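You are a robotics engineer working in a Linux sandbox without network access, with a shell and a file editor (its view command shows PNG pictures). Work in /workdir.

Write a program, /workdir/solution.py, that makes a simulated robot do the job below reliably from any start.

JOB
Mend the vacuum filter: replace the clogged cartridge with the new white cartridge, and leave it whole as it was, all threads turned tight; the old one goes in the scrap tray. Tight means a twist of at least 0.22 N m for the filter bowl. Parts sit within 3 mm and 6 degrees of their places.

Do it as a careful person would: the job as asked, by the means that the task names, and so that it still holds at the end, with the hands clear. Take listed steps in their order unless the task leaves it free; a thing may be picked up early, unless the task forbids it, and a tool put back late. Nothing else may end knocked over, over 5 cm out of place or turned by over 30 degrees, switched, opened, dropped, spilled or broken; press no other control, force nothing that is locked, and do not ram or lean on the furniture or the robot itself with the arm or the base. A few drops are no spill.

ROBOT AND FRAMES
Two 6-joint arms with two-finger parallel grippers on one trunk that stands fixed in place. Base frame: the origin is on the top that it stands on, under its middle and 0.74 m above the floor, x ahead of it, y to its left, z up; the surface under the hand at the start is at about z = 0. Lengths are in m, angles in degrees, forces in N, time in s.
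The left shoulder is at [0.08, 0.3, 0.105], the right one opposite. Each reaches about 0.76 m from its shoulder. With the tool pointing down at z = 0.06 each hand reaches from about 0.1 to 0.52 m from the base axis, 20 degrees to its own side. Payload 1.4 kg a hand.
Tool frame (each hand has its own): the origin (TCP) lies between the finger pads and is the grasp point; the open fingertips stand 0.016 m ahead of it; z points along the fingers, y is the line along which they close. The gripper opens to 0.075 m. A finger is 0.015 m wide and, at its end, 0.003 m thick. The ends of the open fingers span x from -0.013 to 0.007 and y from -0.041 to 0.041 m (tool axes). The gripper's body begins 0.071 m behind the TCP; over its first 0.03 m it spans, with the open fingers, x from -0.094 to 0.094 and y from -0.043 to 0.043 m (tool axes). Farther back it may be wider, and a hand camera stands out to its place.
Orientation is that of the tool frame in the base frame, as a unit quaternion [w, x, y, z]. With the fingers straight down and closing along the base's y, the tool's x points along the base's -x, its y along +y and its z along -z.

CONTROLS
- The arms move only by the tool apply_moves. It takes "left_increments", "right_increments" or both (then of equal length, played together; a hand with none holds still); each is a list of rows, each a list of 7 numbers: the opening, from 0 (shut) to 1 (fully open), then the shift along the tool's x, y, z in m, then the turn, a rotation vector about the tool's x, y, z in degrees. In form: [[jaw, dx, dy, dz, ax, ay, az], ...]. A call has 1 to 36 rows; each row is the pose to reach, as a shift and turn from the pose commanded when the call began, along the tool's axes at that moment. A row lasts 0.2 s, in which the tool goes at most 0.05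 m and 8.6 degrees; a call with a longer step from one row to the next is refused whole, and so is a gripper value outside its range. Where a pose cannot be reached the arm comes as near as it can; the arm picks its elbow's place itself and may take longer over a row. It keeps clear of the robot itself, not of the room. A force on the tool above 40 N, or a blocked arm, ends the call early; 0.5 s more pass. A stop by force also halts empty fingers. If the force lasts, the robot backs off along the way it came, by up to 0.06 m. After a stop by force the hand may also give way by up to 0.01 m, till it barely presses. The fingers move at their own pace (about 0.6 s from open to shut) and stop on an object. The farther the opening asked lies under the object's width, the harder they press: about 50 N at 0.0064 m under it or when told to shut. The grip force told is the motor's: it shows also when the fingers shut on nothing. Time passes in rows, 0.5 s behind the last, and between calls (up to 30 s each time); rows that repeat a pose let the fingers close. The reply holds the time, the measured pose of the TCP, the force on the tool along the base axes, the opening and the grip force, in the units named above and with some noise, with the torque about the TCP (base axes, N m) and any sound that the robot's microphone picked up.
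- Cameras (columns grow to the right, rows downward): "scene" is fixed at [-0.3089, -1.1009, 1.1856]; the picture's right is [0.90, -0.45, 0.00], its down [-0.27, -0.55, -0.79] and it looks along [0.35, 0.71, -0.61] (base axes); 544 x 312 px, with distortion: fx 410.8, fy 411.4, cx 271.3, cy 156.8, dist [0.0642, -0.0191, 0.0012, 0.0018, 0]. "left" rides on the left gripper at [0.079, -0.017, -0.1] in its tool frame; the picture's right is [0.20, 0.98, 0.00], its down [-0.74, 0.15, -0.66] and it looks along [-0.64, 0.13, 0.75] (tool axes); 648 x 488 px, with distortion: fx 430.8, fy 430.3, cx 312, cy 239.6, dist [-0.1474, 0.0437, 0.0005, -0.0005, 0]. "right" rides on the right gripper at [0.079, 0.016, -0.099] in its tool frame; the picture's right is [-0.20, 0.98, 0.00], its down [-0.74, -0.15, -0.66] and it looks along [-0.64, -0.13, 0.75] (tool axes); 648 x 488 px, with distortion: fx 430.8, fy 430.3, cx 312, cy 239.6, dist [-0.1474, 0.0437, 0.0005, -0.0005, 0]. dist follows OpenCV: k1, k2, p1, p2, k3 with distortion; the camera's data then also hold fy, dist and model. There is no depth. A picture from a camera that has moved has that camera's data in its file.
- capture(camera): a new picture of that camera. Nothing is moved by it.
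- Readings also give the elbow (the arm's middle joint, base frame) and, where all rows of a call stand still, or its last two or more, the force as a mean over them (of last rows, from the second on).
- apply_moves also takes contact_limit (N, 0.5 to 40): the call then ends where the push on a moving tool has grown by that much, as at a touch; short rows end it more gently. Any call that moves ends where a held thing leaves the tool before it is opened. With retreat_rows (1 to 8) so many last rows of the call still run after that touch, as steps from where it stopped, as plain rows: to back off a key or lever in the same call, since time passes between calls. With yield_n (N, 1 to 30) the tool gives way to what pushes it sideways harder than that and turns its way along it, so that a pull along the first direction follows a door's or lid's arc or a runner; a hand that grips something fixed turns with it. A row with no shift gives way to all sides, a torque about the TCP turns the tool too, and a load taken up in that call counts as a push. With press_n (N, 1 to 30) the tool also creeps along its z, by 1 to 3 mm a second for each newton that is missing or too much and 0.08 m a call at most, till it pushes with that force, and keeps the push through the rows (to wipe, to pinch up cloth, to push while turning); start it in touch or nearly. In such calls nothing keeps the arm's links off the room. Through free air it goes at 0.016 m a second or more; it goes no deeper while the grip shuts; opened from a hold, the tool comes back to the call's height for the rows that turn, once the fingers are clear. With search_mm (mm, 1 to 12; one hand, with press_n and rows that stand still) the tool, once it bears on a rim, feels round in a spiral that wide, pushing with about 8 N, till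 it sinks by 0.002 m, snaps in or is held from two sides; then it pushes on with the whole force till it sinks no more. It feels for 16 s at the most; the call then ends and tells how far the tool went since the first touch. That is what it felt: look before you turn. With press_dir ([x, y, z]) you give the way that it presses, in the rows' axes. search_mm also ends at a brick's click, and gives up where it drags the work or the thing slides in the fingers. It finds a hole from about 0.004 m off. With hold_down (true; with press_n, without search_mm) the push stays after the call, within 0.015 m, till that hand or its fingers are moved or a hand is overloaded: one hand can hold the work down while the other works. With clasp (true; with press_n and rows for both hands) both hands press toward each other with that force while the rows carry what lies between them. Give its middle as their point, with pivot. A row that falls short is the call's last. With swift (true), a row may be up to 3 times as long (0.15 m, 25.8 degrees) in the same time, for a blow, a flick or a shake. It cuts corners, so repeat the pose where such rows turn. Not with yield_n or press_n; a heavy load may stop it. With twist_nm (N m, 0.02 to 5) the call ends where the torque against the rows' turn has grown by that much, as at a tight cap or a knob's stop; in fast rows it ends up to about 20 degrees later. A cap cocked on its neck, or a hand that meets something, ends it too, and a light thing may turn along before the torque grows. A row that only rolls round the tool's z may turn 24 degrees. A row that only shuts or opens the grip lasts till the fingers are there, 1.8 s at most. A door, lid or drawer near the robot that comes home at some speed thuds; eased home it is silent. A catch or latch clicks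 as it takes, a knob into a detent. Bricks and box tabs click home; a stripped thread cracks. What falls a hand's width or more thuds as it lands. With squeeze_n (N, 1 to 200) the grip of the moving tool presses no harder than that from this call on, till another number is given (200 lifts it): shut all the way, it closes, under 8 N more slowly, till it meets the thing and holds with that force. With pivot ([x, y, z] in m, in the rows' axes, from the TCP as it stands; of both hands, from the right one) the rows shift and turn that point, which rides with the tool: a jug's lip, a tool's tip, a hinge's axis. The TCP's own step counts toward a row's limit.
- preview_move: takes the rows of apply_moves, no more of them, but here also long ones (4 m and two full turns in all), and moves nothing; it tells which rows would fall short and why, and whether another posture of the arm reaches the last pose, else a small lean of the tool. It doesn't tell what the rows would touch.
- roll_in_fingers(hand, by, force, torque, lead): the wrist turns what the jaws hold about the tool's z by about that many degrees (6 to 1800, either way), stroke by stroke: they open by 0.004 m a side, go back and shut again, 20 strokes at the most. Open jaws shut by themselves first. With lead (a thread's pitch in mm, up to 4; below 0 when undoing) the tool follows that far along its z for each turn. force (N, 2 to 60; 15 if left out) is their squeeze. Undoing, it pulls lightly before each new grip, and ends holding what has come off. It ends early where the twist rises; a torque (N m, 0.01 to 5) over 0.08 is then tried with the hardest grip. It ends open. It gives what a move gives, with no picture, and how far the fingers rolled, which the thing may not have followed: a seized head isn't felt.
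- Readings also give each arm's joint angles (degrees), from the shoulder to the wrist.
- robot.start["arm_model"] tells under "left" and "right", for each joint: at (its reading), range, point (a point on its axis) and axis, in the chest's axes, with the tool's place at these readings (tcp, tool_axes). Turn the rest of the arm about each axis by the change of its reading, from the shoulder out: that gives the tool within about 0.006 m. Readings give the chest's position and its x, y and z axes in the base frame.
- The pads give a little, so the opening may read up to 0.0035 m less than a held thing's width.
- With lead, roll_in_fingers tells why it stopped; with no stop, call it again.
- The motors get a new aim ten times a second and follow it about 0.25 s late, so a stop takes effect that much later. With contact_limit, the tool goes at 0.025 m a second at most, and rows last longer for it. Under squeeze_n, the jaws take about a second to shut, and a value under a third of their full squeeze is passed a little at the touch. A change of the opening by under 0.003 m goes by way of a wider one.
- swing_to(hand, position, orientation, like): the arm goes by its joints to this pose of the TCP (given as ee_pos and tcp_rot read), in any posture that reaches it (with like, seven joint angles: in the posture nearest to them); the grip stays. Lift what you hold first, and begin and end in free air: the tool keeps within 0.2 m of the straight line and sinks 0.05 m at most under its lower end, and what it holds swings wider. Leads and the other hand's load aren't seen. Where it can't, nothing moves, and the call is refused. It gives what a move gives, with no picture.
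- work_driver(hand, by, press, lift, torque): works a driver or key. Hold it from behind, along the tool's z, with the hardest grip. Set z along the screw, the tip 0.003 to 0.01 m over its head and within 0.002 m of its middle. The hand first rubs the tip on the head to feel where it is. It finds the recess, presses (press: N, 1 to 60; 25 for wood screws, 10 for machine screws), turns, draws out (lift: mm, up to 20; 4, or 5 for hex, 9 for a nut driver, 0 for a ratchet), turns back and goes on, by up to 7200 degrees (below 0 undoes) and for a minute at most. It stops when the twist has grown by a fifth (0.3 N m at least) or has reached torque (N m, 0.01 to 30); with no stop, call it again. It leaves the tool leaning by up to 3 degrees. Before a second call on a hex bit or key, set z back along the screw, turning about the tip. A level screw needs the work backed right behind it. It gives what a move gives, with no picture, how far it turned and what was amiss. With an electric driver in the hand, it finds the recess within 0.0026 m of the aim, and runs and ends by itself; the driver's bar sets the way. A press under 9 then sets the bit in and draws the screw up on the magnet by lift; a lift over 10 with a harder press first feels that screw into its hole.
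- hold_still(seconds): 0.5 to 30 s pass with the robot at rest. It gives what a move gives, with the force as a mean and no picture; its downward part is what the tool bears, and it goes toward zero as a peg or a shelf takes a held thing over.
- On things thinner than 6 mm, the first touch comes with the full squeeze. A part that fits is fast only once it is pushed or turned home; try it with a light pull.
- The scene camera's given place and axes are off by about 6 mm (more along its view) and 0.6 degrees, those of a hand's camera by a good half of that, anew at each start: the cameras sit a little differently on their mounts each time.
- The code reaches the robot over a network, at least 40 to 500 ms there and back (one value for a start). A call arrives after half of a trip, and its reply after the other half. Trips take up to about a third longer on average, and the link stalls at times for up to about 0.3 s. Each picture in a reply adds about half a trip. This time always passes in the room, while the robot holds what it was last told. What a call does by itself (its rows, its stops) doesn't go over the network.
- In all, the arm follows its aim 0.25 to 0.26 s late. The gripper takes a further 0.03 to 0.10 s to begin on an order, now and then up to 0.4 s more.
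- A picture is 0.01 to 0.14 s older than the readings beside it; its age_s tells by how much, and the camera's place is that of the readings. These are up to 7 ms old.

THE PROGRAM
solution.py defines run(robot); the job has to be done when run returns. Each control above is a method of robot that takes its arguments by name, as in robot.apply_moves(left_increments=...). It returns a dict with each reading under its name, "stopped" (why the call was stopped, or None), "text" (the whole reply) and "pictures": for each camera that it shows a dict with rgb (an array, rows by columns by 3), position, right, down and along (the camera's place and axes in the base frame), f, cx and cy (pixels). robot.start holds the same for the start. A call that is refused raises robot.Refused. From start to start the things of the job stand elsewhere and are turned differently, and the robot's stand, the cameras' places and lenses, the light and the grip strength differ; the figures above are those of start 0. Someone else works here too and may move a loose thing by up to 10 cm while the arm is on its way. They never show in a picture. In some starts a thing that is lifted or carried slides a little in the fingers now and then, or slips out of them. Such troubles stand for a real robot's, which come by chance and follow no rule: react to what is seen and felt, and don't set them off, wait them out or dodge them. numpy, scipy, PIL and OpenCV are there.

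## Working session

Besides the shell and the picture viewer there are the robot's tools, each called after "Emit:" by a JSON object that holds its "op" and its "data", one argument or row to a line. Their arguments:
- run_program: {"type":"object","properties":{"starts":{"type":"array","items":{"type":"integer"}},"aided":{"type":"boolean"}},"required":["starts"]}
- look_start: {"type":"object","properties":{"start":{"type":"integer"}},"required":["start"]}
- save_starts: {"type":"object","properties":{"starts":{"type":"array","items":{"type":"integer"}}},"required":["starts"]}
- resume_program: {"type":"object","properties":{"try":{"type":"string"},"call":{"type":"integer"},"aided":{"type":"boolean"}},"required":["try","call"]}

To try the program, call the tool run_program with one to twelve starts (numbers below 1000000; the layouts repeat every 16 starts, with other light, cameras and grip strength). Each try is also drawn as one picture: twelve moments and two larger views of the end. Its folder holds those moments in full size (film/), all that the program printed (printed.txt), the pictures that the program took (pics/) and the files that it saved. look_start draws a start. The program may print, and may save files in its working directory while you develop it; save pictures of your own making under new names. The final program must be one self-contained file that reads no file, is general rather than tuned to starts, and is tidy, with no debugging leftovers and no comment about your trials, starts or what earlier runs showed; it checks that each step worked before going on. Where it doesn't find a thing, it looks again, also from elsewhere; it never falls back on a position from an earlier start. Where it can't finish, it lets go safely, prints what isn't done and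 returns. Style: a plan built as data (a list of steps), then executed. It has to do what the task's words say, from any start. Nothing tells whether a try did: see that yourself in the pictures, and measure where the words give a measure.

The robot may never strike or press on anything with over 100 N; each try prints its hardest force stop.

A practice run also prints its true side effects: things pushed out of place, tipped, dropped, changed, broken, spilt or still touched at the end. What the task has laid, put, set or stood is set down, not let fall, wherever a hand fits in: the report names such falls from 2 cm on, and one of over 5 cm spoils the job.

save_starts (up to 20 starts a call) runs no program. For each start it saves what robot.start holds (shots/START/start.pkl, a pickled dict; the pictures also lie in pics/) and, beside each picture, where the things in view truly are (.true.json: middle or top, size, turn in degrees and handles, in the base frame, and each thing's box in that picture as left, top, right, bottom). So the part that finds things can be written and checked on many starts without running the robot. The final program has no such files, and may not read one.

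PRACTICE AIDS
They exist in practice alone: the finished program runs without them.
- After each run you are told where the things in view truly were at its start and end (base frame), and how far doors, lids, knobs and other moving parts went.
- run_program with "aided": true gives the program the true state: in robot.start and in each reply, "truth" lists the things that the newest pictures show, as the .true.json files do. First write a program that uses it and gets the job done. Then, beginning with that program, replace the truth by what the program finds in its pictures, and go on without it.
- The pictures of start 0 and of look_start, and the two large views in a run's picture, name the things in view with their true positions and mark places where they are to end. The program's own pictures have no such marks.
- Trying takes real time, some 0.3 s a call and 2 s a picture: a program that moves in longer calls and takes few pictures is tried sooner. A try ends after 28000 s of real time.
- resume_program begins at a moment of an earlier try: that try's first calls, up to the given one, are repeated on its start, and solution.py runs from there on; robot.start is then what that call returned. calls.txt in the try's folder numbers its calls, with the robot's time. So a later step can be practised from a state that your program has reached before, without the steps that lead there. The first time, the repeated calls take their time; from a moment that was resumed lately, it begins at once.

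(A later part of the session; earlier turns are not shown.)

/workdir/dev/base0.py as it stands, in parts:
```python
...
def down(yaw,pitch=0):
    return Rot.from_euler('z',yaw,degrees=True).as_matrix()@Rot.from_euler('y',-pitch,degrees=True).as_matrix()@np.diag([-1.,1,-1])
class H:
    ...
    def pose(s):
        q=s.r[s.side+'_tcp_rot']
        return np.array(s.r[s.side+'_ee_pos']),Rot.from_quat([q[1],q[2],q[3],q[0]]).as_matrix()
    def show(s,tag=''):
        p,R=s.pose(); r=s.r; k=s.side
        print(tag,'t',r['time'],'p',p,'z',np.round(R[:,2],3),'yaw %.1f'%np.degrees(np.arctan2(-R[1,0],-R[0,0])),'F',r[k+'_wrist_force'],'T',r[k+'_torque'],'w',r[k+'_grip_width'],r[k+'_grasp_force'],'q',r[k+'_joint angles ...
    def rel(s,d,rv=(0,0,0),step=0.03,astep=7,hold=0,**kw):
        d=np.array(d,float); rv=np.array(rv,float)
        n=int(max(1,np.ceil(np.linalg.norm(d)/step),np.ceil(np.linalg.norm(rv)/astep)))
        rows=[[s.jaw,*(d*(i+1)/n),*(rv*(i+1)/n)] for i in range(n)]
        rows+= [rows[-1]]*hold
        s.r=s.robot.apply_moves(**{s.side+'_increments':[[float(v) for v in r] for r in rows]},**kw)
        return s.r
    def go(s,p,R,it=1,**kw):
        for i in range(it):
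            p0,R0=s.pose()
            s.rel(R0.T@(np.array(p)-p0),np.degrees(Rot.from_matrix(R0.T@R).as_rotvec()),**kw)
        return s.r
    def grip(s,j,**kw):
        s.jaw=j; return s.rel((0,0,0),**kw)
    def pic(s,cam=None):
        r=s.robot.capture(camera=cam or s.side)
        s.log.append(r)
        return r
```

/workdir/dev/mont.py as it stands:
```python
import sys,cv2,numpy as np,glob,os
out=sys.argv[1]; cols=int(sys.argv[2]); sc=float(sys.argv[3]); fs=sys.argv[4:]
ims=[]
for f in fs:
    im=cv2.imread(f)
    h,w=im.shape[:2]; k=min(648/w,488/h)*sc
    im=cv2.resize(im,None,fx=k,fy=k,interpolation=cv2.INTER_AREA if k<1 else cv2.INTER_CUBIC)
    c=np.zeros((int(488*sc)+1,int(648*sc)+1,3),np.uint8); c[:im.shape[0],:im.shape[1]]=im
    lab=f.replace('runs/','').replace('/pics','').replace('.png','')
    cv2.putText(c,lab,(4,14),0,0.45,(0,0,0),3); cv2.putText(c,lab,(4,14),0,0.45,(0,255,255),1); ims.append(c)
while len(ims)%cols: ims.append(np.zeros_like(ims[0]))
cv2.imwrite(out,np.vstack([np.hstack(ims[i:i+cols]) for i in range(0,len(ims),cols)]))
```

View /workdir/pics/m1.png

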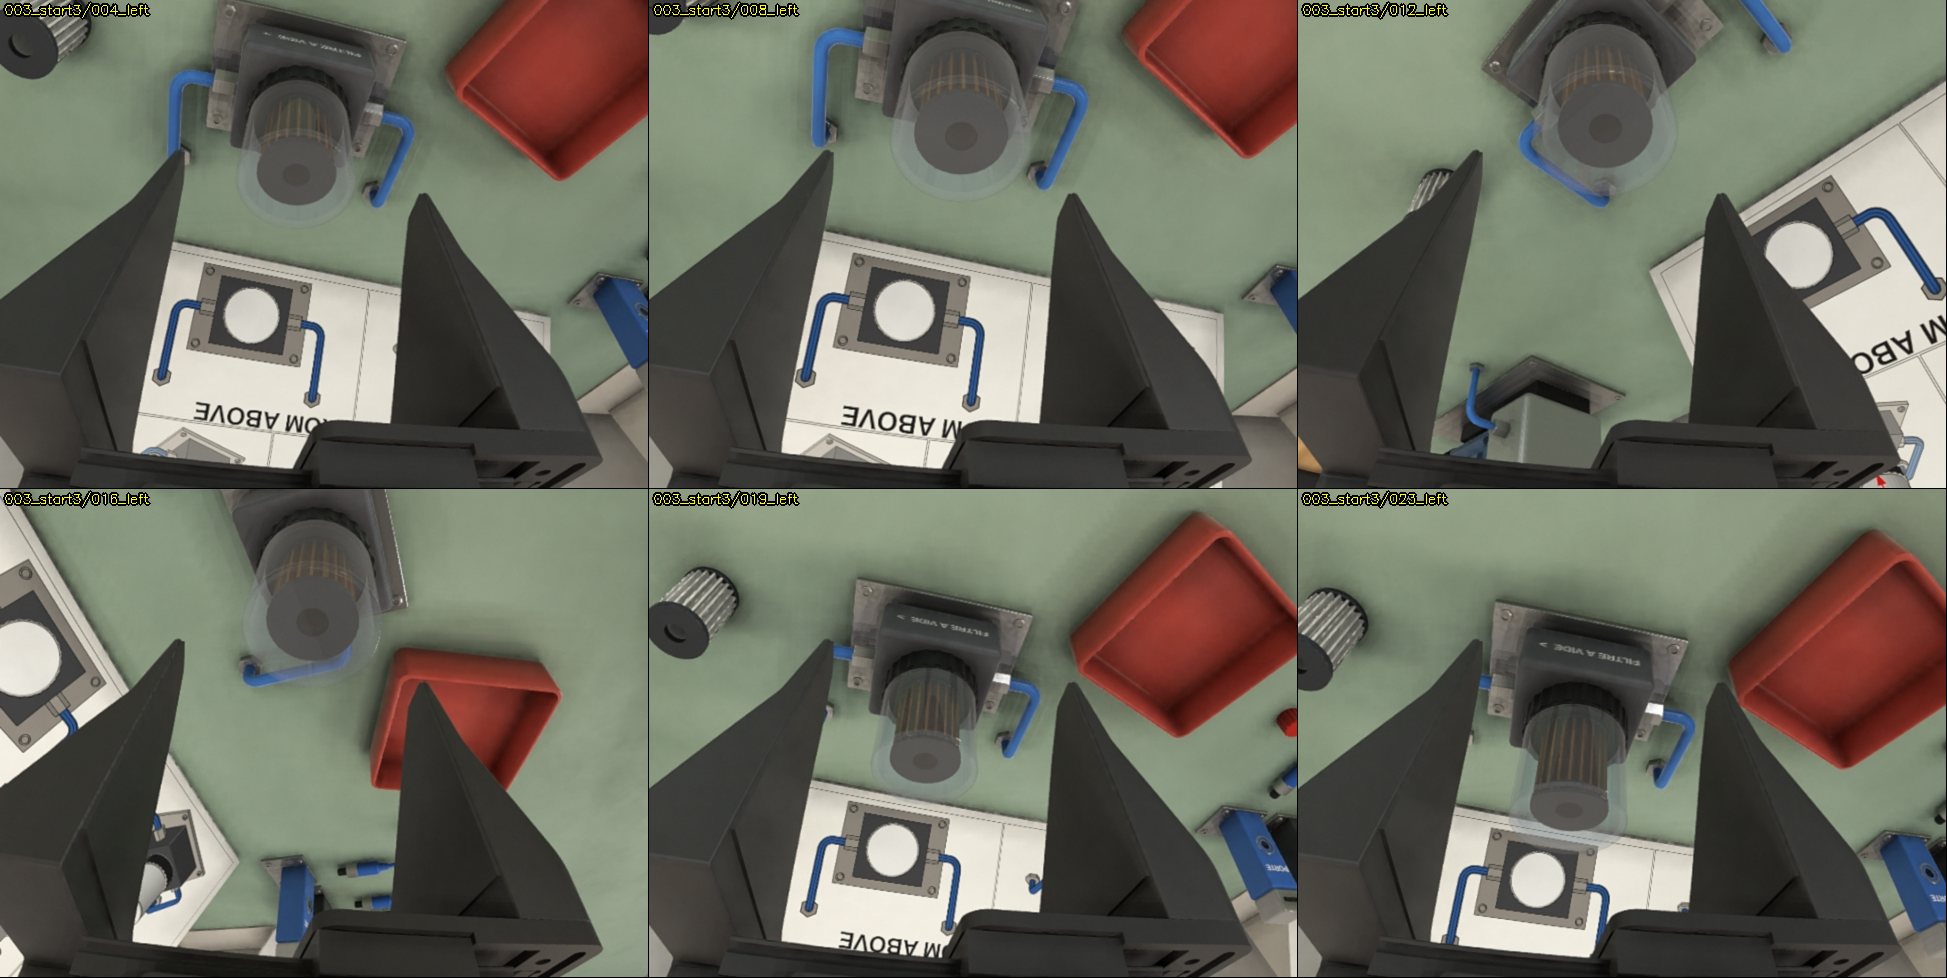

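View /workdir/pics/m2.png

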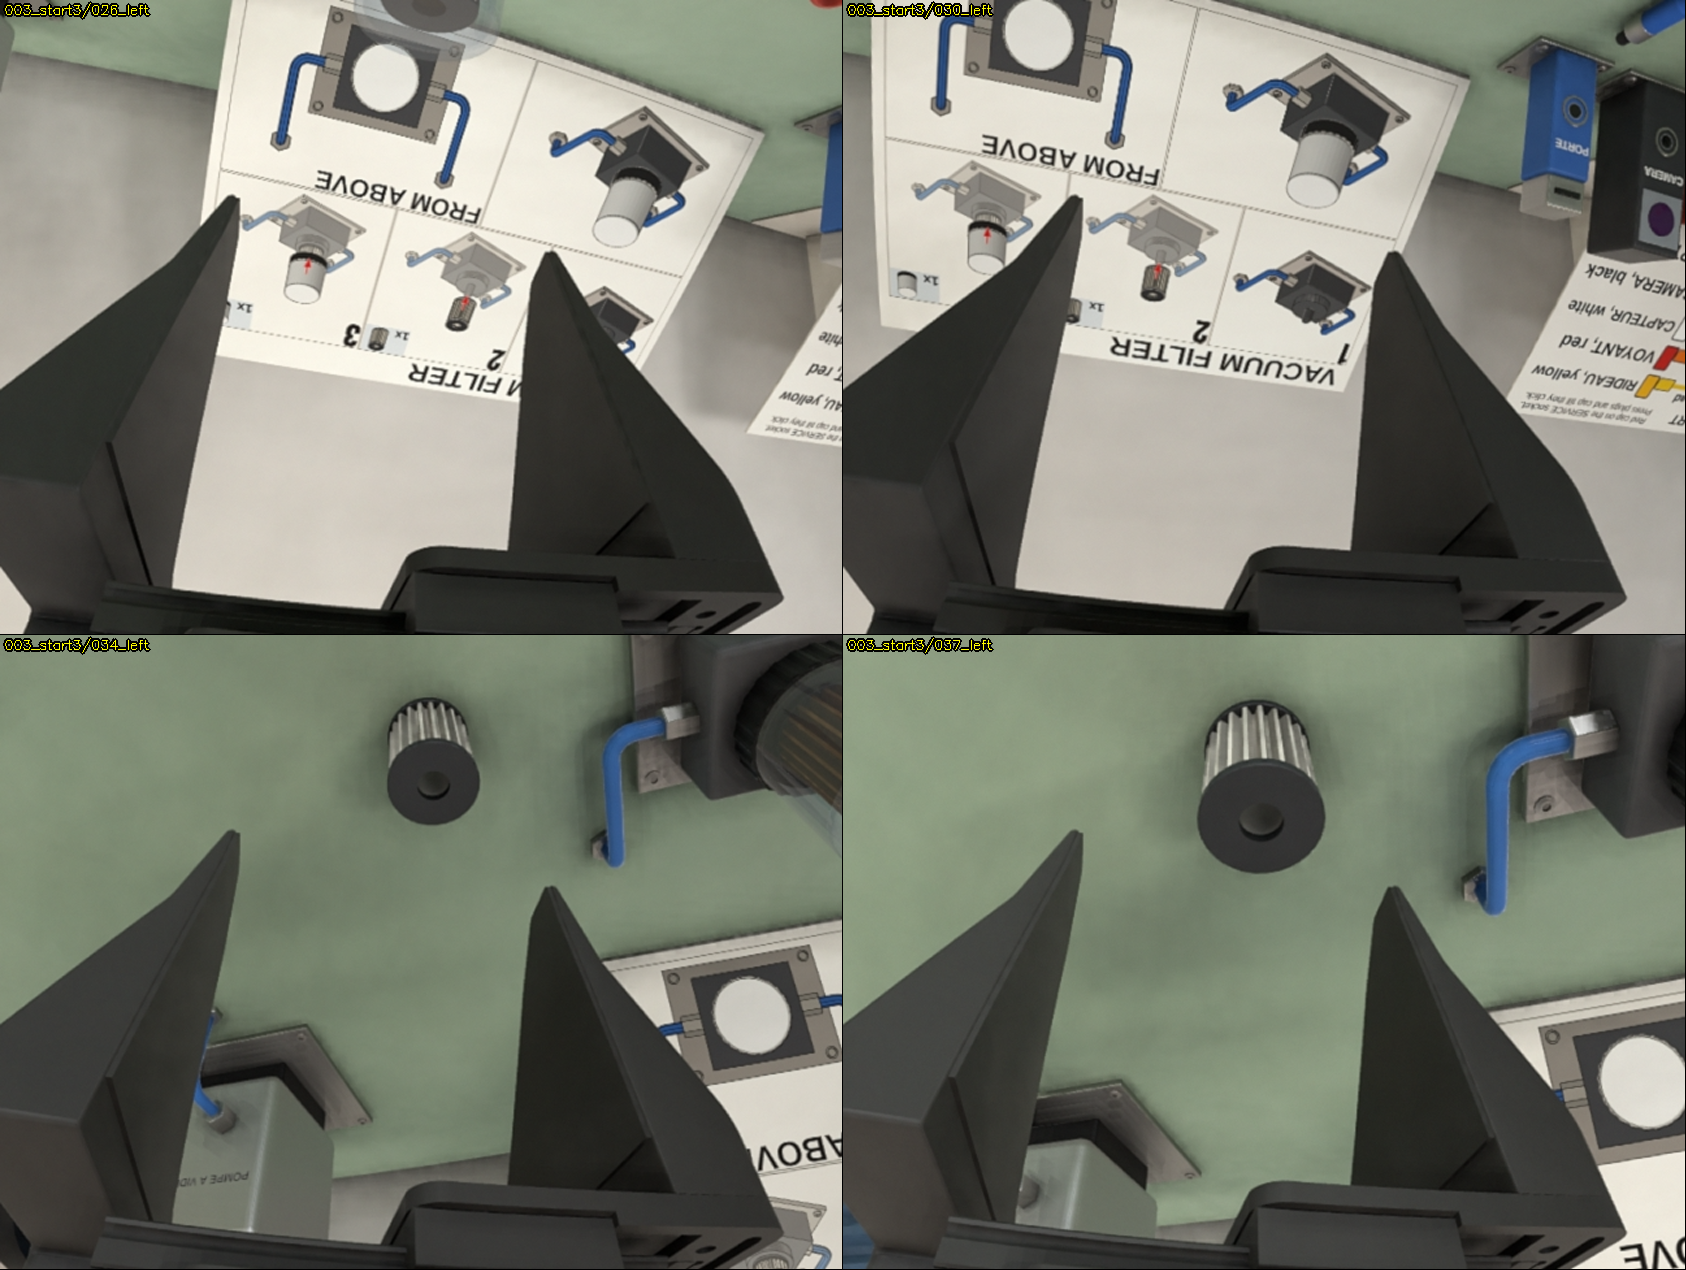

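```bash
cd /workdir; cat > dev/cam.py <<'E'
import numpy as np, cv2, json
class Cam:
    def __init__(s,d):
        s.p=np.array(d['position'],float); R=np.array([d['right'],d['down'],d['along']],float).T
        u,_,v=np.linalg.svd(R); s.R=u@v
        s.K=np.array([[d['f'],0,d['cx']],[0,d['fy'],d['cy']],[0,0,1.]]); s.dist=np.array(d['dist'],float)
    def proj(s,P):
        P=(np.asarray(P,float).reshape(-1,3)-s.p)@s.R
        return cv2.projectPoints(P,np.zeros(3),np.zeros(3),s.K,s.dist)[0].reshape(-1,2)
    def rays(s,uv):
        n=cv2.undistortPointsIter(np.asarray(uv,float).reshape(-1,1,2),s.K,s.dist,None,None,(3,30,1e-9)).reshape(-1,2)
        return np.c_[n,np.ones(len(n))]@s.R.T
    def plane(s,uv,z):
        r=s.rays(uv); return s.p+r*((z-s.p[2])/r[:,2])[:,None]
def load(f):
    return Cam(json.load(open(f.replace('.png','.json')))),cv2.imread(f)
def circ(c,r,z,n=60):
    a=np.linspace(0,2*np.pi,n); return np.c_[c[0]+r*np.cos(a),c[1]+r*np.sin(a),np.full(n,z)]
E
python3 - <<'E'
import sys; sys.path.insert(0,'dev')
from cam import *
P='runs/003_start3/pics/'
im=cv2.imread(P+'030_left.png')[::-1,::-1]
cv2.imwrite('pics/z1.png',cv2.resize(im[190:470,180:648],None,fx=3.5,fy=3.5,interpolation=cv2.INTER_CUBIC))
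out=[]
for n in ['004','008','012','016','019','034']:
    c,im=load(P+n+'_left.png')
    for cc,r,z in [((0.32,0.2),0.018,0.1),((0.32,0.2),0.027,0.04),((0.308,0.053),0.018,0.048),((0.308,0.053),0.018,0.0)]:
        for u in c.proj(circ(cc,r,z)): cv2.circle(im,tuple(np.round(u).astype(int)),1,(0,255,255),-1)
    out.append(im)
cv2.imwrite('pics/z2.png',np.vstack([np.hstack(out[:3]),np.hstack(out[3:])]))
E
```

```text
(no output)
```

View /workdir/pics/z1.png

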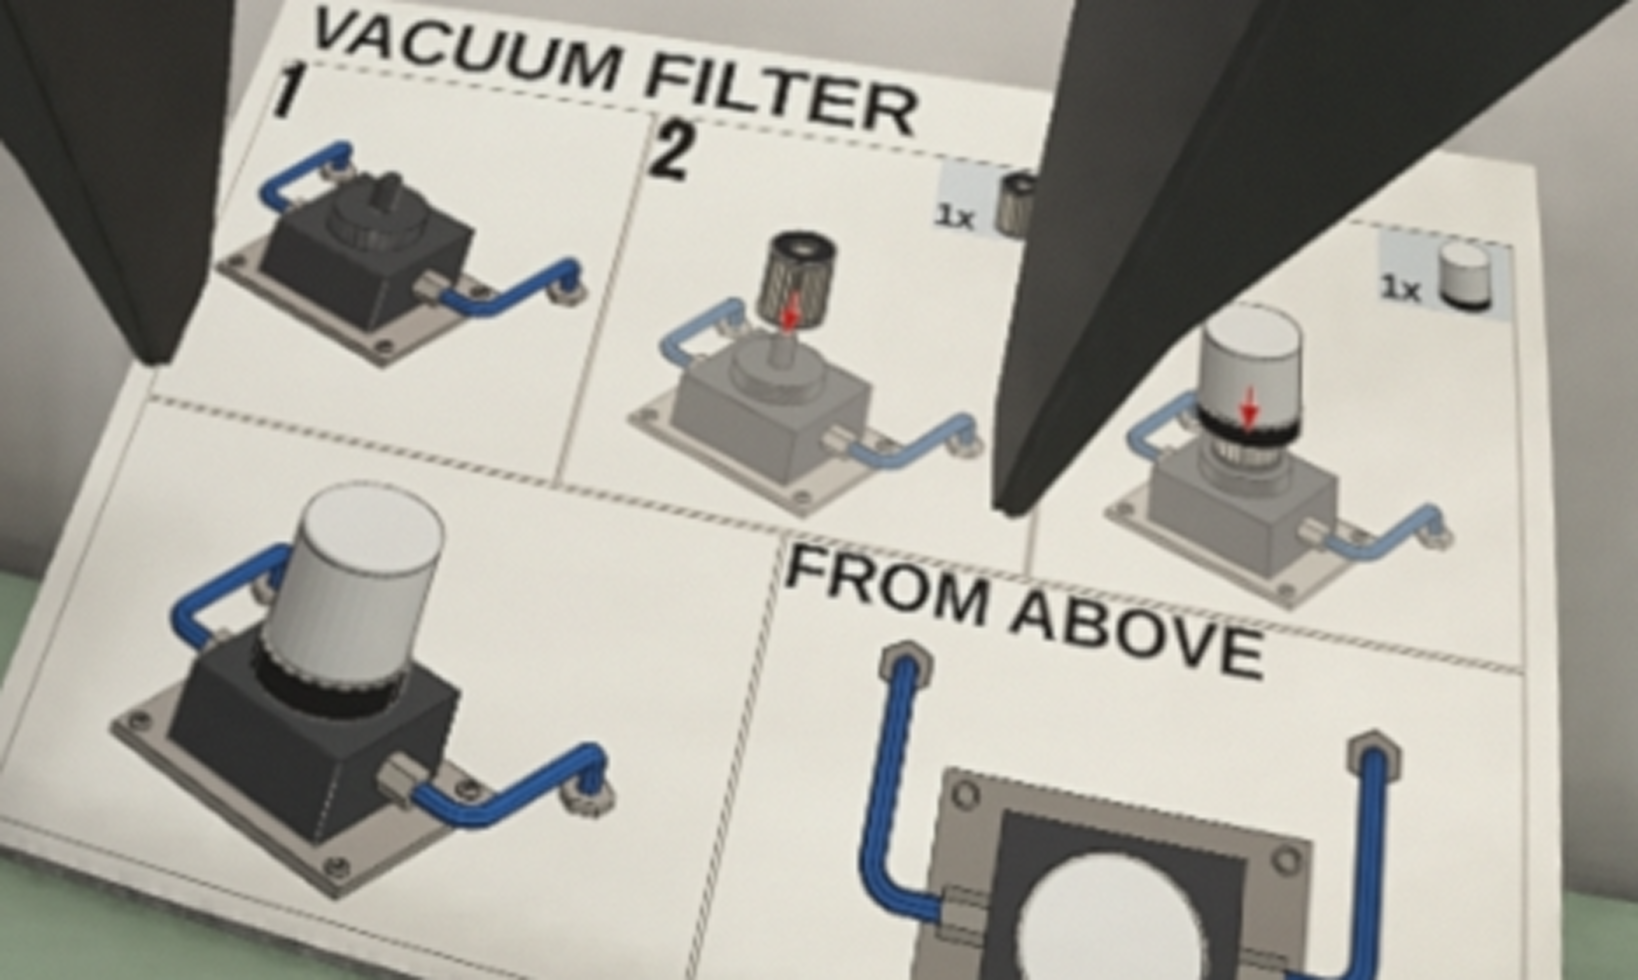

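View /workdir/pics/z2.png

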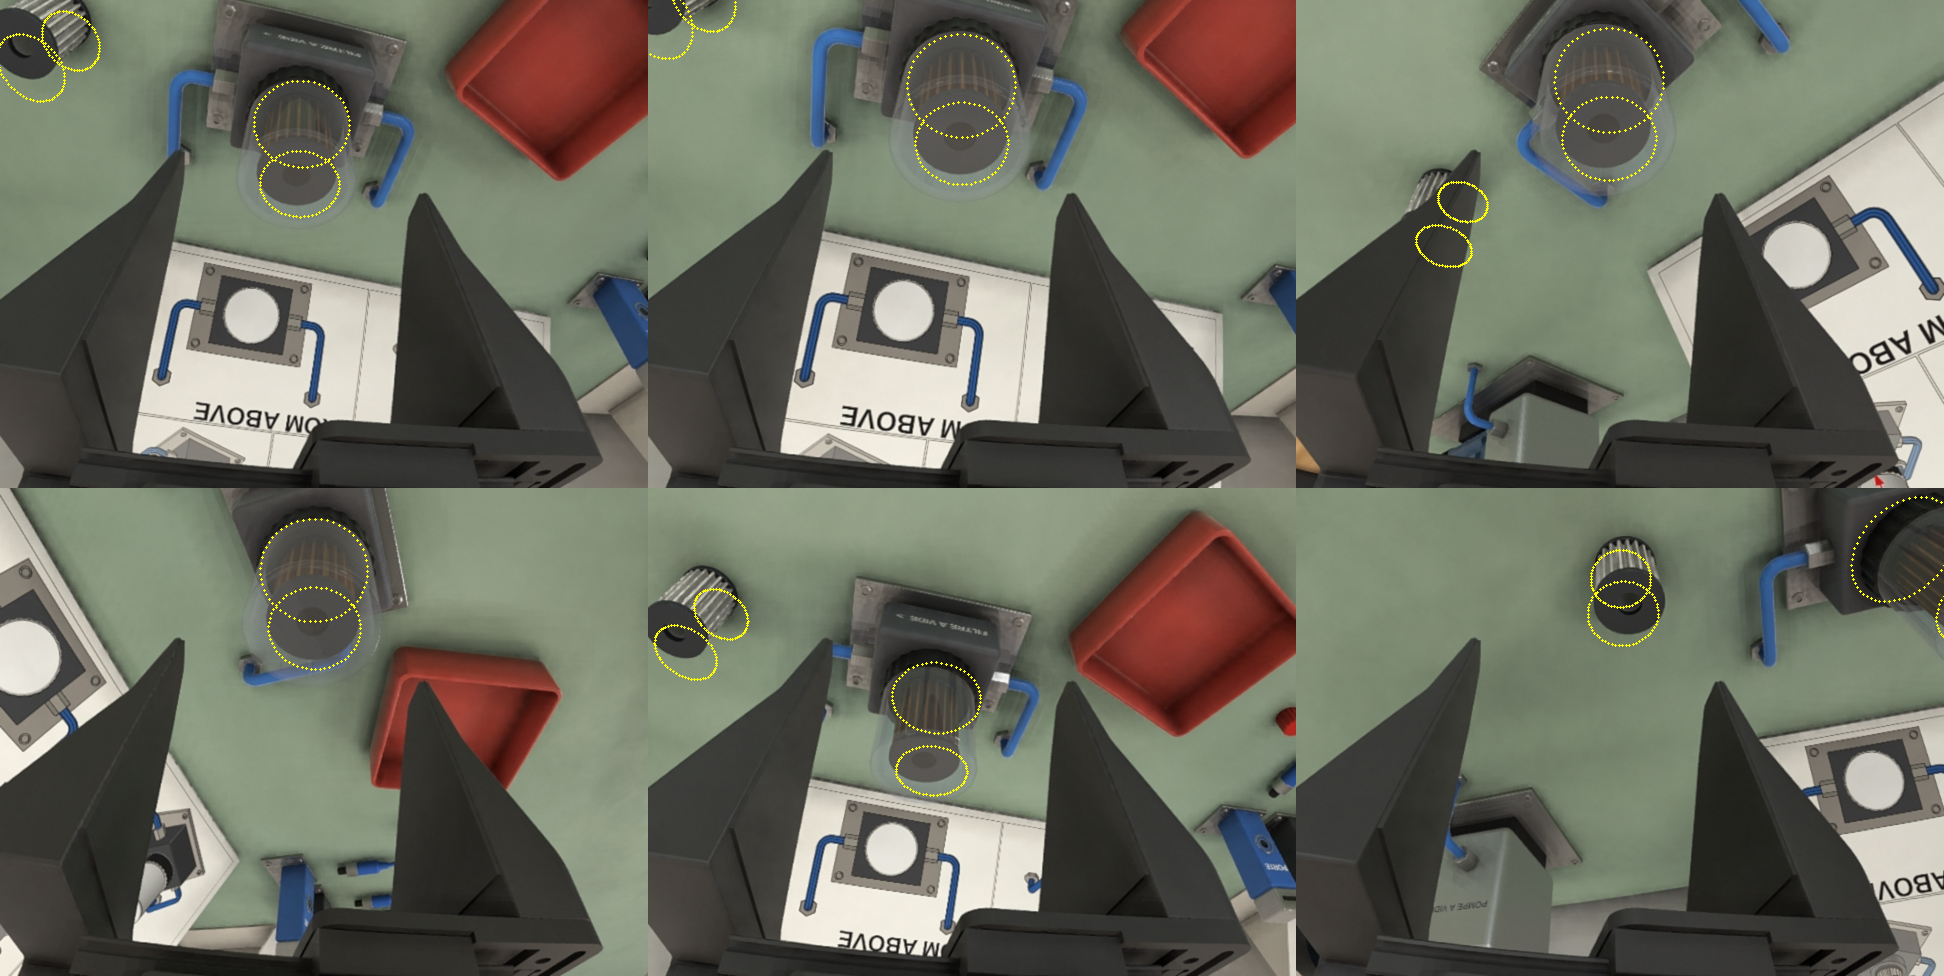

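```bash
cd /workdir; cat dev/base0.py > solution.py; cat >> solution.py <<'E'
def extra(r):
    print('   |',[l for l in r['text'].split('\n') if not l.startswith(('right','chest','left_','time'))])
def tr(r):
    print('   T',[(x['name'],x['centre'],x['yaw'],x['tilt']) for x in r.get('truth',[]) if 'cartr' in x['name'] or 'bowl' in x['name']])
def run(robot):
    h=H(robot,'left')
    t={x['name']:x for x in robot.start['truth']}
    f=np.array(t['filter bowl']['centre'])
    h.go([0.33,0.3,0.16],down(0))
    h.go([f[0]-0.003,f[1],0.15],down(-20),it=2); h.show(); h.pic()
    h.go([f[0]-0.003,f[1],0.085],down(-20),it=2,contact_limit=15); h.show(); h.pic()
    h.grip(0.0,squeeze_n=20); h.show('grip'); h.pic()
    h.grip(0.0,squeeze_n=200); h.show('grip'); h.pic()
    for i in range(5):
        h.r=robot.roll_in_fingers(hand='left',by=-240,force=30,torque=1.0,lead=-2); h.show('roll'); extra(h.r)
        tr(h.pic())
        if h.r['left_grasp_force']>3: break
    h.pic('scene')
E
```

```text
(no output)
```

Emit:
{"op": "run_program", "data": {
  "starts": [3],
  "aided": true
}}

```text
start 3: the program ran to its end; ended at 194 s after 18 calls; force stops 0; side effects: lf bowl is still touched; picture: runs/004_start3/film.png
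truly, at the start (base frame, m): white cartridge middle [0.308, 0.053, 0.024], turned -168.0 degrees; filter bowl middle [0.32, 0.2, 0.074], turned -90.0 degrees; clogged cartridge middle [0.32, 0.2, 0.076], turned -90.0 degrees; scrap tray top [0.26, 0.352, 0.004], turned -111.0 degrees; leaflet middle [0.584, 0.296, 0.133], turned -94.0 degrees; scrap tray middle [0.26, 0.352, 0.018], turned -111.0 degrees; red cap middle [0.31, 0.495, 0.008], turned -180.0 degrees; suction cup pack middle [0.18, -0.16, 0.018], turned -80.0 degrees; blue plug middle [0.37, 0.554, 0.008], turned -90.0 degrees; blue lead middle [0.254, 0.598, 0.003]; blue plug middle [0.37, 0.642, 0.008], turned -90.0 degrees; black plug middle [0.37, 0.69, 0.008], turned -90.0 degrees
truly, at the end (base frame, m): white cartridge middle [0.308, 0.053, 0.024], turned -168.0 degrees; filter bowl middle [0.32, 0.2, 0.076], turned 126.0 degrees; clogged cartridge middle [0.32, 0.2, 0.076], turned -90.0 degrees; scrap tray top [0.26, 0.352, 0.004], turned -111.0 degrees; scrap tray middle [0.26, 0.352, 0.018], turned -111.0 degrees; leaflet middle [0.584, 0.296, 0.133], turned -94.0 degrees; suction cup pack middle [0.18, -0.16, 0.018], turned -80.0 degrees; red cap middle [0.31, 0.495, 0.008], turned -180.0 degrees; blue plug middle [0.37, 0.554, 0.008], turned -90.0 degrees; blue lead middle [0.254, 0.598, 0.003]; blue plug middle [0.37, 0.642, 0.008], turned -90.0 degrees
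 t 4.0 p [0.3168 0.2005 0.1502] z [ 0.002 -0.    -1.   ] yaw -20.0 F [-0.9, -0.2, 0.0] T [-0.04, 0.0, 0.03] w 0.0752 0.1 q [21.1, 10.5, 0.0, 87.4, 82.1, 90.0, 1.0] stop None
 t 9.0 p [0.3163 0.2002 0.0839] z [ 0.  0. -1.] yaw -19.7 F [2.4, -0.4, 0.0] T [-0.01, -0.02, 0.0] w 0.0752 0.0 q [21.1, 10.9, 0.0, 102.0, 67.2, 90.0, 1.3] stop None
grip t 12.2 p [0.3176 0.2033 0.0845] z [ 0.003  0.016 -1.   ] yaw -20.0 F [-4.5, 2.7, 0.1] T [0.03, -0.14, 0.08] w 0.0525 16.6 q [21.0, 11.1, 0.0, 101.7, 67.3, 90.9, 0.9] stop None
grip t 14.3 p [0.3174 0.2029 0.0846] z [ 0.009  0.015 -1.   ] yaw -20.3 F [3.5, 0.8, 1.7] T [-0.15, 0.21, 0.0] w 0.052 54.3 q [21.1, 10.8, 0.0, 102.0, 67.1, 91.0, 0.9] stop None
roll t 77.0 p [0.3184 0.1997 0.0847] z [ 0.006  0.008 -1.   ] yaw 103.6 F [0.3, -0.7, 0.6] T [-0.02, 0.03, 0.02] w 0.0748 0.1 q [13.3, -3.2, 0.0, 116.8, 66.2, 90.4, 116.9] stop None
   | ['fingers rolled: -222.0', 'strokes: 4']
   T [('white cartridge', [0.308, 0.053, 0.024], -168.0, 0), ('filter bowl', [0.32, 0.2, 0.076], 127.0, 0), ('clogged cartridge', [0.32, 0.2, 0.076], -90.0, 0)]
roll t 139.0 p [0.3178 0.2035 0.0682] z [-0.003 -0.    -1.   ] yaw 105.4 F [1.5, -0.4, -0.2] T [-0.01, 0.02, 0.0] w 0.0747 0.1 q [12.3, -2.7, 0.0, 120.3, 62.6, 89.9, 117.7] stop None
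   | ['fingers rolled: -3.0', 'strokes: 3']
   T [('white cartridge', [0.308, 0.053, 0.024], -168.0, 0), ('filter bowl', [0.32, 0.2, 0.076], 128.0, 0), ('clogged cartridge', [0.32, 0.2, 0.076], -90.0, 0)]
roll t 192.7 p [0.3153 0.211  0.0599] z [-0.02 -0.02 -1.  ] yaw 107.6 F [0.9, -1.0, 0.1] T [0.09, 0.1, -0.05] w 0.0515 27.0 q [10.1, -2.6, 0.0, 122.4, 61.2, 88.6, 117.7] stop the arm has no room for the strokes
   | ['fingers rolled: -3.0', 'strokes: 3', 'stopped: the arm has no room for the strokes']
   T [('white cartridge', [0.308, 0.053, 0.024], -168.0, 0), ('filter bowl', [0.32, 0.2, 0.076], 126.0, 0), ('clogged cartridge', [0.32, 0.2, 0.076], -90.0, 0)]
```

```bash
cd /workdir; P=runs/004_start3/pics; ls $P; cat runs/004_start3/calls.txt; python3 dev/mont.py pics/m1.png 3 1 $(ls $P/*_left.png | tail -n +3)
```

```text
000_left.json
000_left.png
000_right.json
000_right.png
000_scene.json
000_scene.png
004_left.json
004_left.png
008_left.json
008_left.png
010_left.json
010_left.png
013_left.json
013_left.png
016_left.json
016_left.png
019_left.json
019_left.png
022_left.json
022_left.png
023_scene.json
023_scene.png
1 1.3 s apply_moves
2 3.0 s apply_moves
3 4.0 s apply_moves
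4 4.3 s capture
5 8.0 s apply_moves
6 9.0 s apply_moves
7 9.4 s capture
8 12.2 s apply_moves
9 12.5 s capture
10 14.3 s apply_moves
11 14.6 s capture
12 77.0 s roll_in_fingers
13 77.3 s capture
14 139.0 s roll_in_fingers
15 139.4 s capture
16 192.7 s roll_in_fingers
17 193.0 s capture
18 193.5 s capture
```

View /workdir/pics/m1.png

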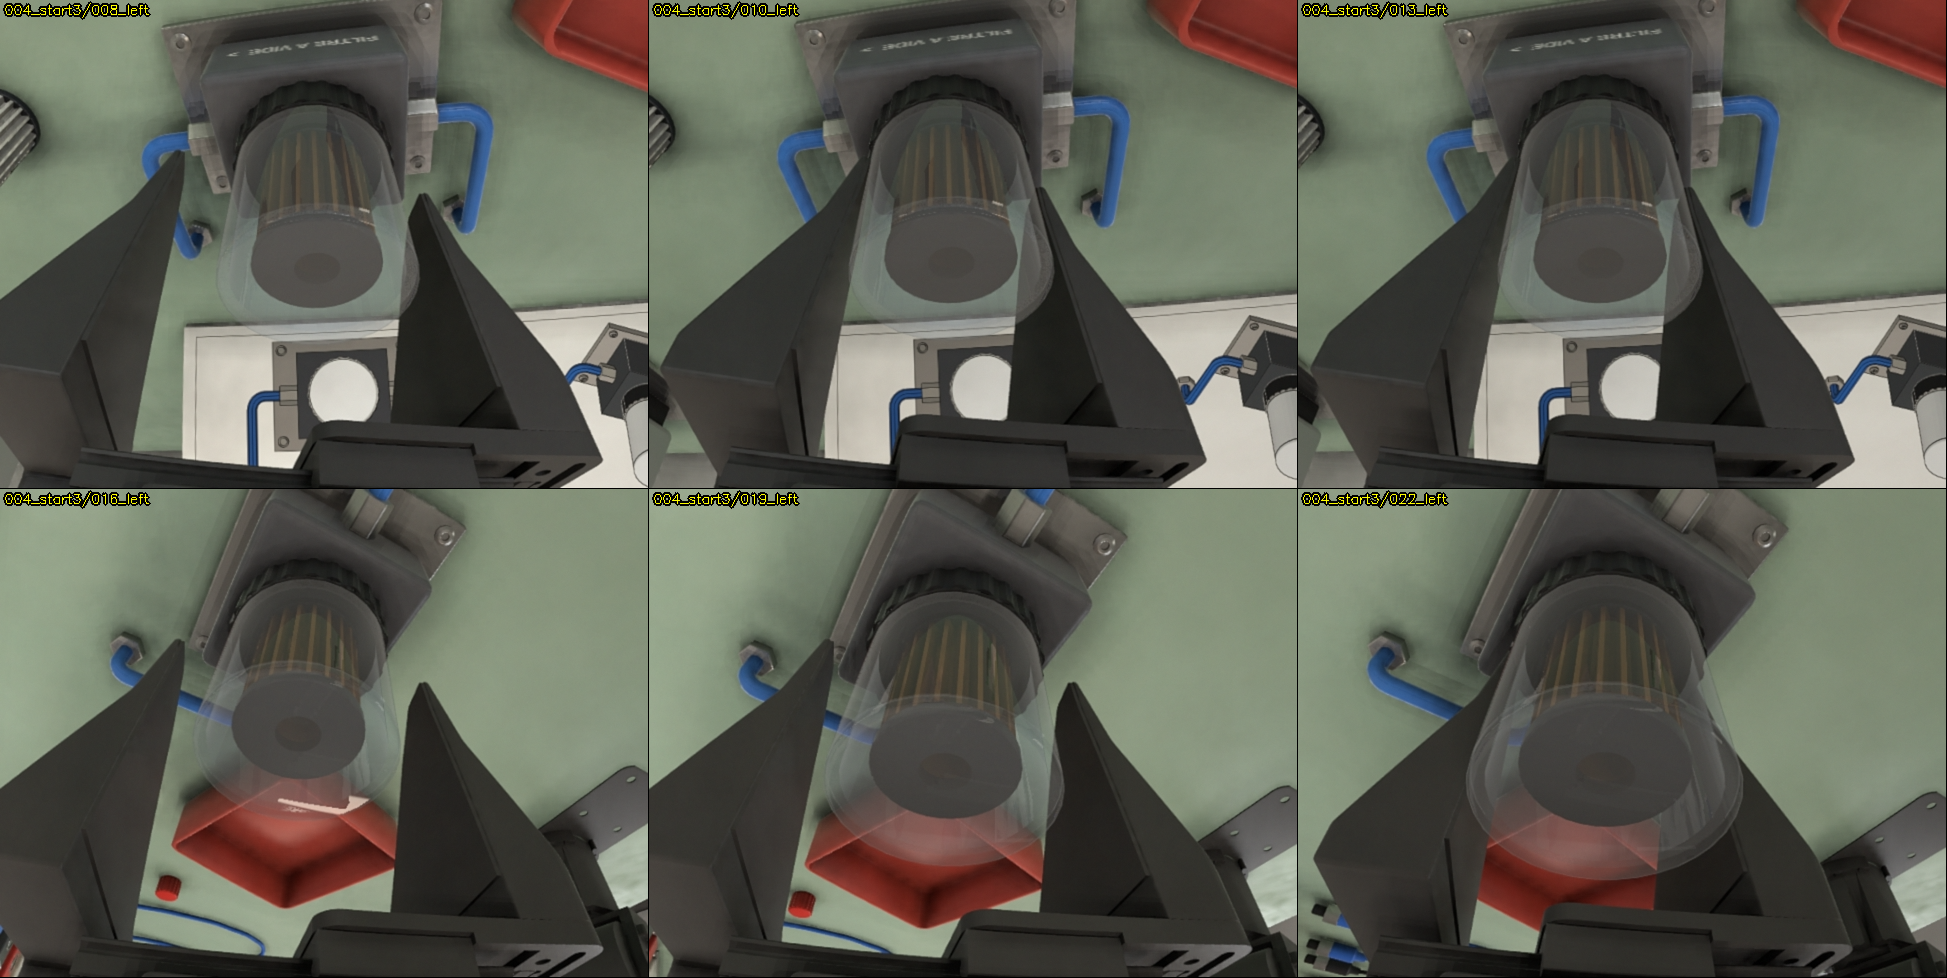

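View /workdir/runs/004_start3/film.png

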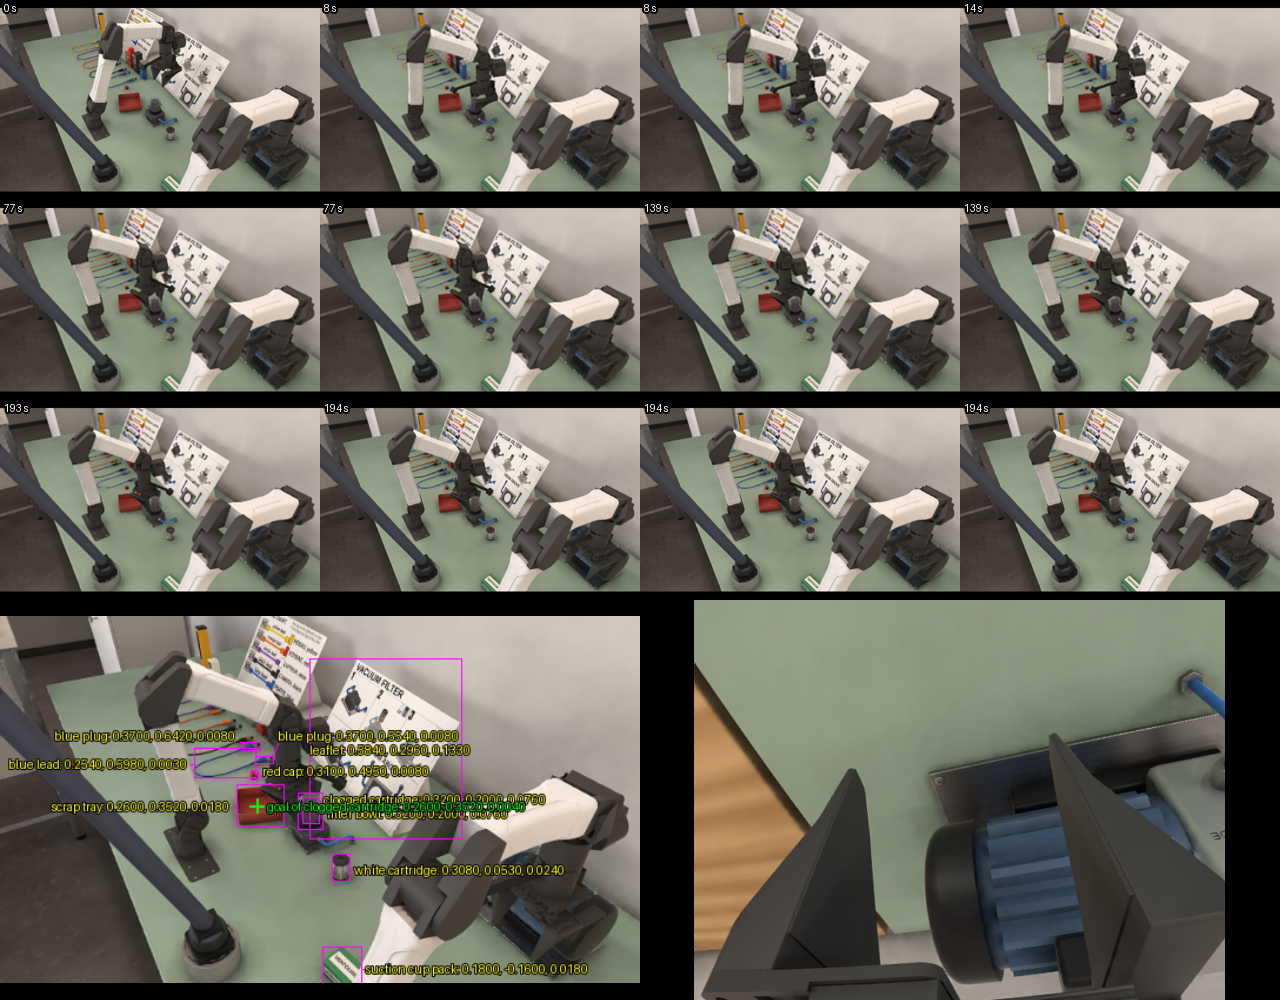

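```bash
cd /workdir; cat >> dev/base0.py <<'E'
def extra(r):
    print('   |',[l for l in r['text'].split('\n') if not l.startswith(('right','chest','left_','time'))])
def tr(r):
    print('   T',[(x['name'][:7],x['centre'],x['yaw'],x['tilt']) for x in r.get('truth',[]) if 'cartr' in x['name'] or 'bowl' in x['name']])
E
cat dev/base0.py > solution.py; cat >> solution.py <<'E'
def run(robot):
    h=H(robot,'left')
    t={x['name']:x for x in robot.start['truth']}
    f=np.array(t['filter bowl']['centre'])
    h.go([0.33,0.3,0.16],down(0))
    h.go([f[0],f[1],0.15],down(-80),it=1); h.show()
    z=0.085
    for i in range(6):
        h.jaw=0.9
        h.go([f[0]-0.001,f[1]+0.002,z],down(-80),it=2); h.show('pre')
        h.grip(0.0,squeeze_n=30); h.show('grip')
        for k in range(2):
            h.rel((0,0,-0.003*60/360),(0,0,-60),hold=2); h.show('turn')
        tr(h.pic())
        z0=h.pose()[0][2]
        h.rel((0,0,-0.006),hold=3); h.show('pull'); 
        dz=h.pose()[0][2]-z0
        print('dz',dz)
        if dz>0.004: break
        h.rel((0,0,0.006))
        h.grip(0.9); h.show('open')
        z+=0.001
    tr(h.pic())
    h.pic('scene')
E
```

```text
(no output)
```

Emit:
{"op": "run_program", "data": {
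  "starts": [3],
  "aided": true
}}

```text
start 3: the program ran to its end; ended at 111 s after 58 calls; force stops 0; side effects: none; picture: runs/005_start3/film.png
truly, at the start (base frame, m): white cartridge middle [0.308, 0.053, 0.024], turned -168.0 degrees; filter bowl middle [0.32, 0.2, 0.074], turned -90.0 degrees; clogged cartridge middle [0.32, 0.2, 0.076], turned -90.0 degrees; scrap tray top [0.26, 0.352, 0.004], turned -111.0 degrees; leaflet middle [0.584, 0.296, 0.133], turned -94.0 degrees; scrap tray middle [0.26, 0.352, 0.018], turned -111.0 degrees; red cap middle [0.31, 0.495, 0.008], turned -180.0 degrees; suction cup pack middle [0.18, -0.16, 0.018], turned -80.0 degrees; blue plug middle [0.37, 0.554, 0.008], turned -90.0 degrees; blue lead middle [0.254, 0.598, 0.003]; blue plug middle [0.37, 0.642, 0.008], turned -90.0 degrees; black plug middle [0.37, 0.69, 0.008], turned -90.0 degrees
truly, at the end (base frame, m): white cartridge middle [0.308, 0.053, 0.024], turned -168.0 degrees; filter bowl middle [0.32, 0.2, 0.078], turned -87.0 degrees; clogged cartridge middle [0.32, 0.2, 0.076], turned -90.0 degrees; scrap tray top [0.26, 0.352, 0.004], turned -111.0 degrees; scrap tray middle [0.26, 0.352, 0.018], turned -111.0 degrees; leaflet middle [0.584, 0.296, 0.133], turned -94.0 degrees; suction cup pack middle [0.18, -0.16, 0.018], turned -80.0 degrees; red cap middle [0.31, 0.495, 0.008], turned -180.0 degrees; blue plug middle [0.37, 0.554, 0.008], turned -90.0 degrees; blue lead middle [0.254, 0.598, 0.003]
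 7.0, 0.0, 105.6, 67.4, 90.2, -51.9] stop None
grip t 80.5 p [0.3214 0.2019 0.0892] z [ 0.013 -0.    -1.   ] yaw -80.2 F [-0.3, 1.2, 0.4] T [0.0, 0.0, 0.05] w 0.0528 27.1 q [28.0, 7.0, 0.0, 105.3, 67.1, 90.4, -52.2] stop None
turn t 83.6 p [0.3211 0.2024 0.0901] z [ 0.018  0.009 -1.   ] yaw -21.1 F [3.3, -0.4, 5.4] T [-0.08, 0.06, -0.07] w 0.0526 26.5 q [21.0, 10.8, 0.0, 100.6, 67.8, 90.8, -0.1] stop None
turn t 86.6 p [0.3199 0.2027 0.0894] z [ 0.007  0.011 -1.   ] yaw 39.7 F [2.8, -2.9, 0.0] T [0.58, 0.34, -0.09] w 0.0519 26.2 q [13.7, 6.8, 0.0, 105.4, 67.5, 90.7, 53.3] stop None
   T [('white c', [0.308, 0.053, 0.024], -168.0, 0), ('filter ', [0.32, 0.2, 0.078], 152.0, 0), ('clogged', [0.32, 0.2, 0.076], -90.0, 0)]
pull t 88.8 p [0.3193 0.2026 0.0905] z [ 0.006  0.013 -1.   ] yaw 39.7 F [-7.0, 0.7, -18.2] T [-0.02, 0.14, 0.01] w 0.0519 25.9 q [13.8, 6.8, 0.0, 105.1, 68.0, 90.8, 53.4] stop None
dz 0.0011000000000000038
open t 91.1 p [0.3193 0.2022 0.0896] z [ 0.006  0.013 -1.   ] yaw 39.6 F [2.9, -0.8, 0.1] T [0.03, -0.07, 0.03] w 0.067 0.1 q [13.8, 6.8, 0.0, 105.4, 67.7, 90.8, 53.4] stop None
pre t 96.6 p [0.3187 0.2021 0.0897] z [ 0.    -0.003 -1.   ] yaw -80.1 F [2.0, -1.1, 1.0] T [-0.01, 0.03, 0.02] w 0.067 0.1 q [27.9, 6.8, 0.0, 105.4, 67.6, 89.8, -52.2] stop None
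grip t 98.2 p [0.3214 0.2015 0.0898] z [ 0.013  0.002 -1.   ] yaw -80.3 F [-0.8, 1.2, 0.2] T [0.0, 0.01, 0.02] w 0.0519 26.9 q [28.0, 7.0, 0.0, 105.2, 67.3, 90.4, -52.3] stop None
turn t 101.8 p [0.3215 0.203  0.0912] z [ 0.008  0.011 -1.   ] yaw -20.5 F [-2.5, 0.6, 2.7] T [0.08, -0.14, -0.1] w 0.0513 27.2 q [20.7, 11.3, 0.0, 99.8, 68.7, 90.7, 0.2] stop None
turn t 105.4 p [0.3202 0.2031 0.0908] z [ 0.004  0.012 -1.   ] yaw 39.9 F [5.3, -3.8, -0.2] T [0.77, 0.65, -0.16] w 0.0515 27.2 q [13.6, 7.0, 0.0, 104.9, 68.1, 90.7, 53.5] stop None
   T [('white c', [0.308, 0.053, 0.024], -168.0, 0), ('filter ', [0.32, 0.2, 0.078], -88.0, 0), ('clogged', [0.32, 0.2, 0.076], -90.0, 0)]
pull t 107.5 p [0.3195 0.2028 0.0917] z [ 0.004  0.012 -1.   ] yaw 40.0 F [-0.1, -2.4, -15.1] T [0.2, 0.45, -0.03] w 0.0515 27.6 q [13.6, 6.9, 0.0, 104.8, 68.3, 90.7, 53.6] stop None
dz 0.000899999999999998
open t 109.8 p [0.3194 0.2024 0.0907] z [ 0.007  0.011 -1.   ] yaw 40.1 F [4.5, -1.6, 1.3] T [0.06, -0.04, 0.01] w 0.0673 0.0 q [13.7, 6.7, 0.0, 105.2, 67.9, 90.7, 53.7] stop None
   T [('white c', [0.308, 0.053, 0.024], -168.0, 0), ('filter ', [0.32, 0.2, 0.078], -87.0, 0), ('clogged', [0.32, 0.2, 0.076], -90.0, 0)]
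```

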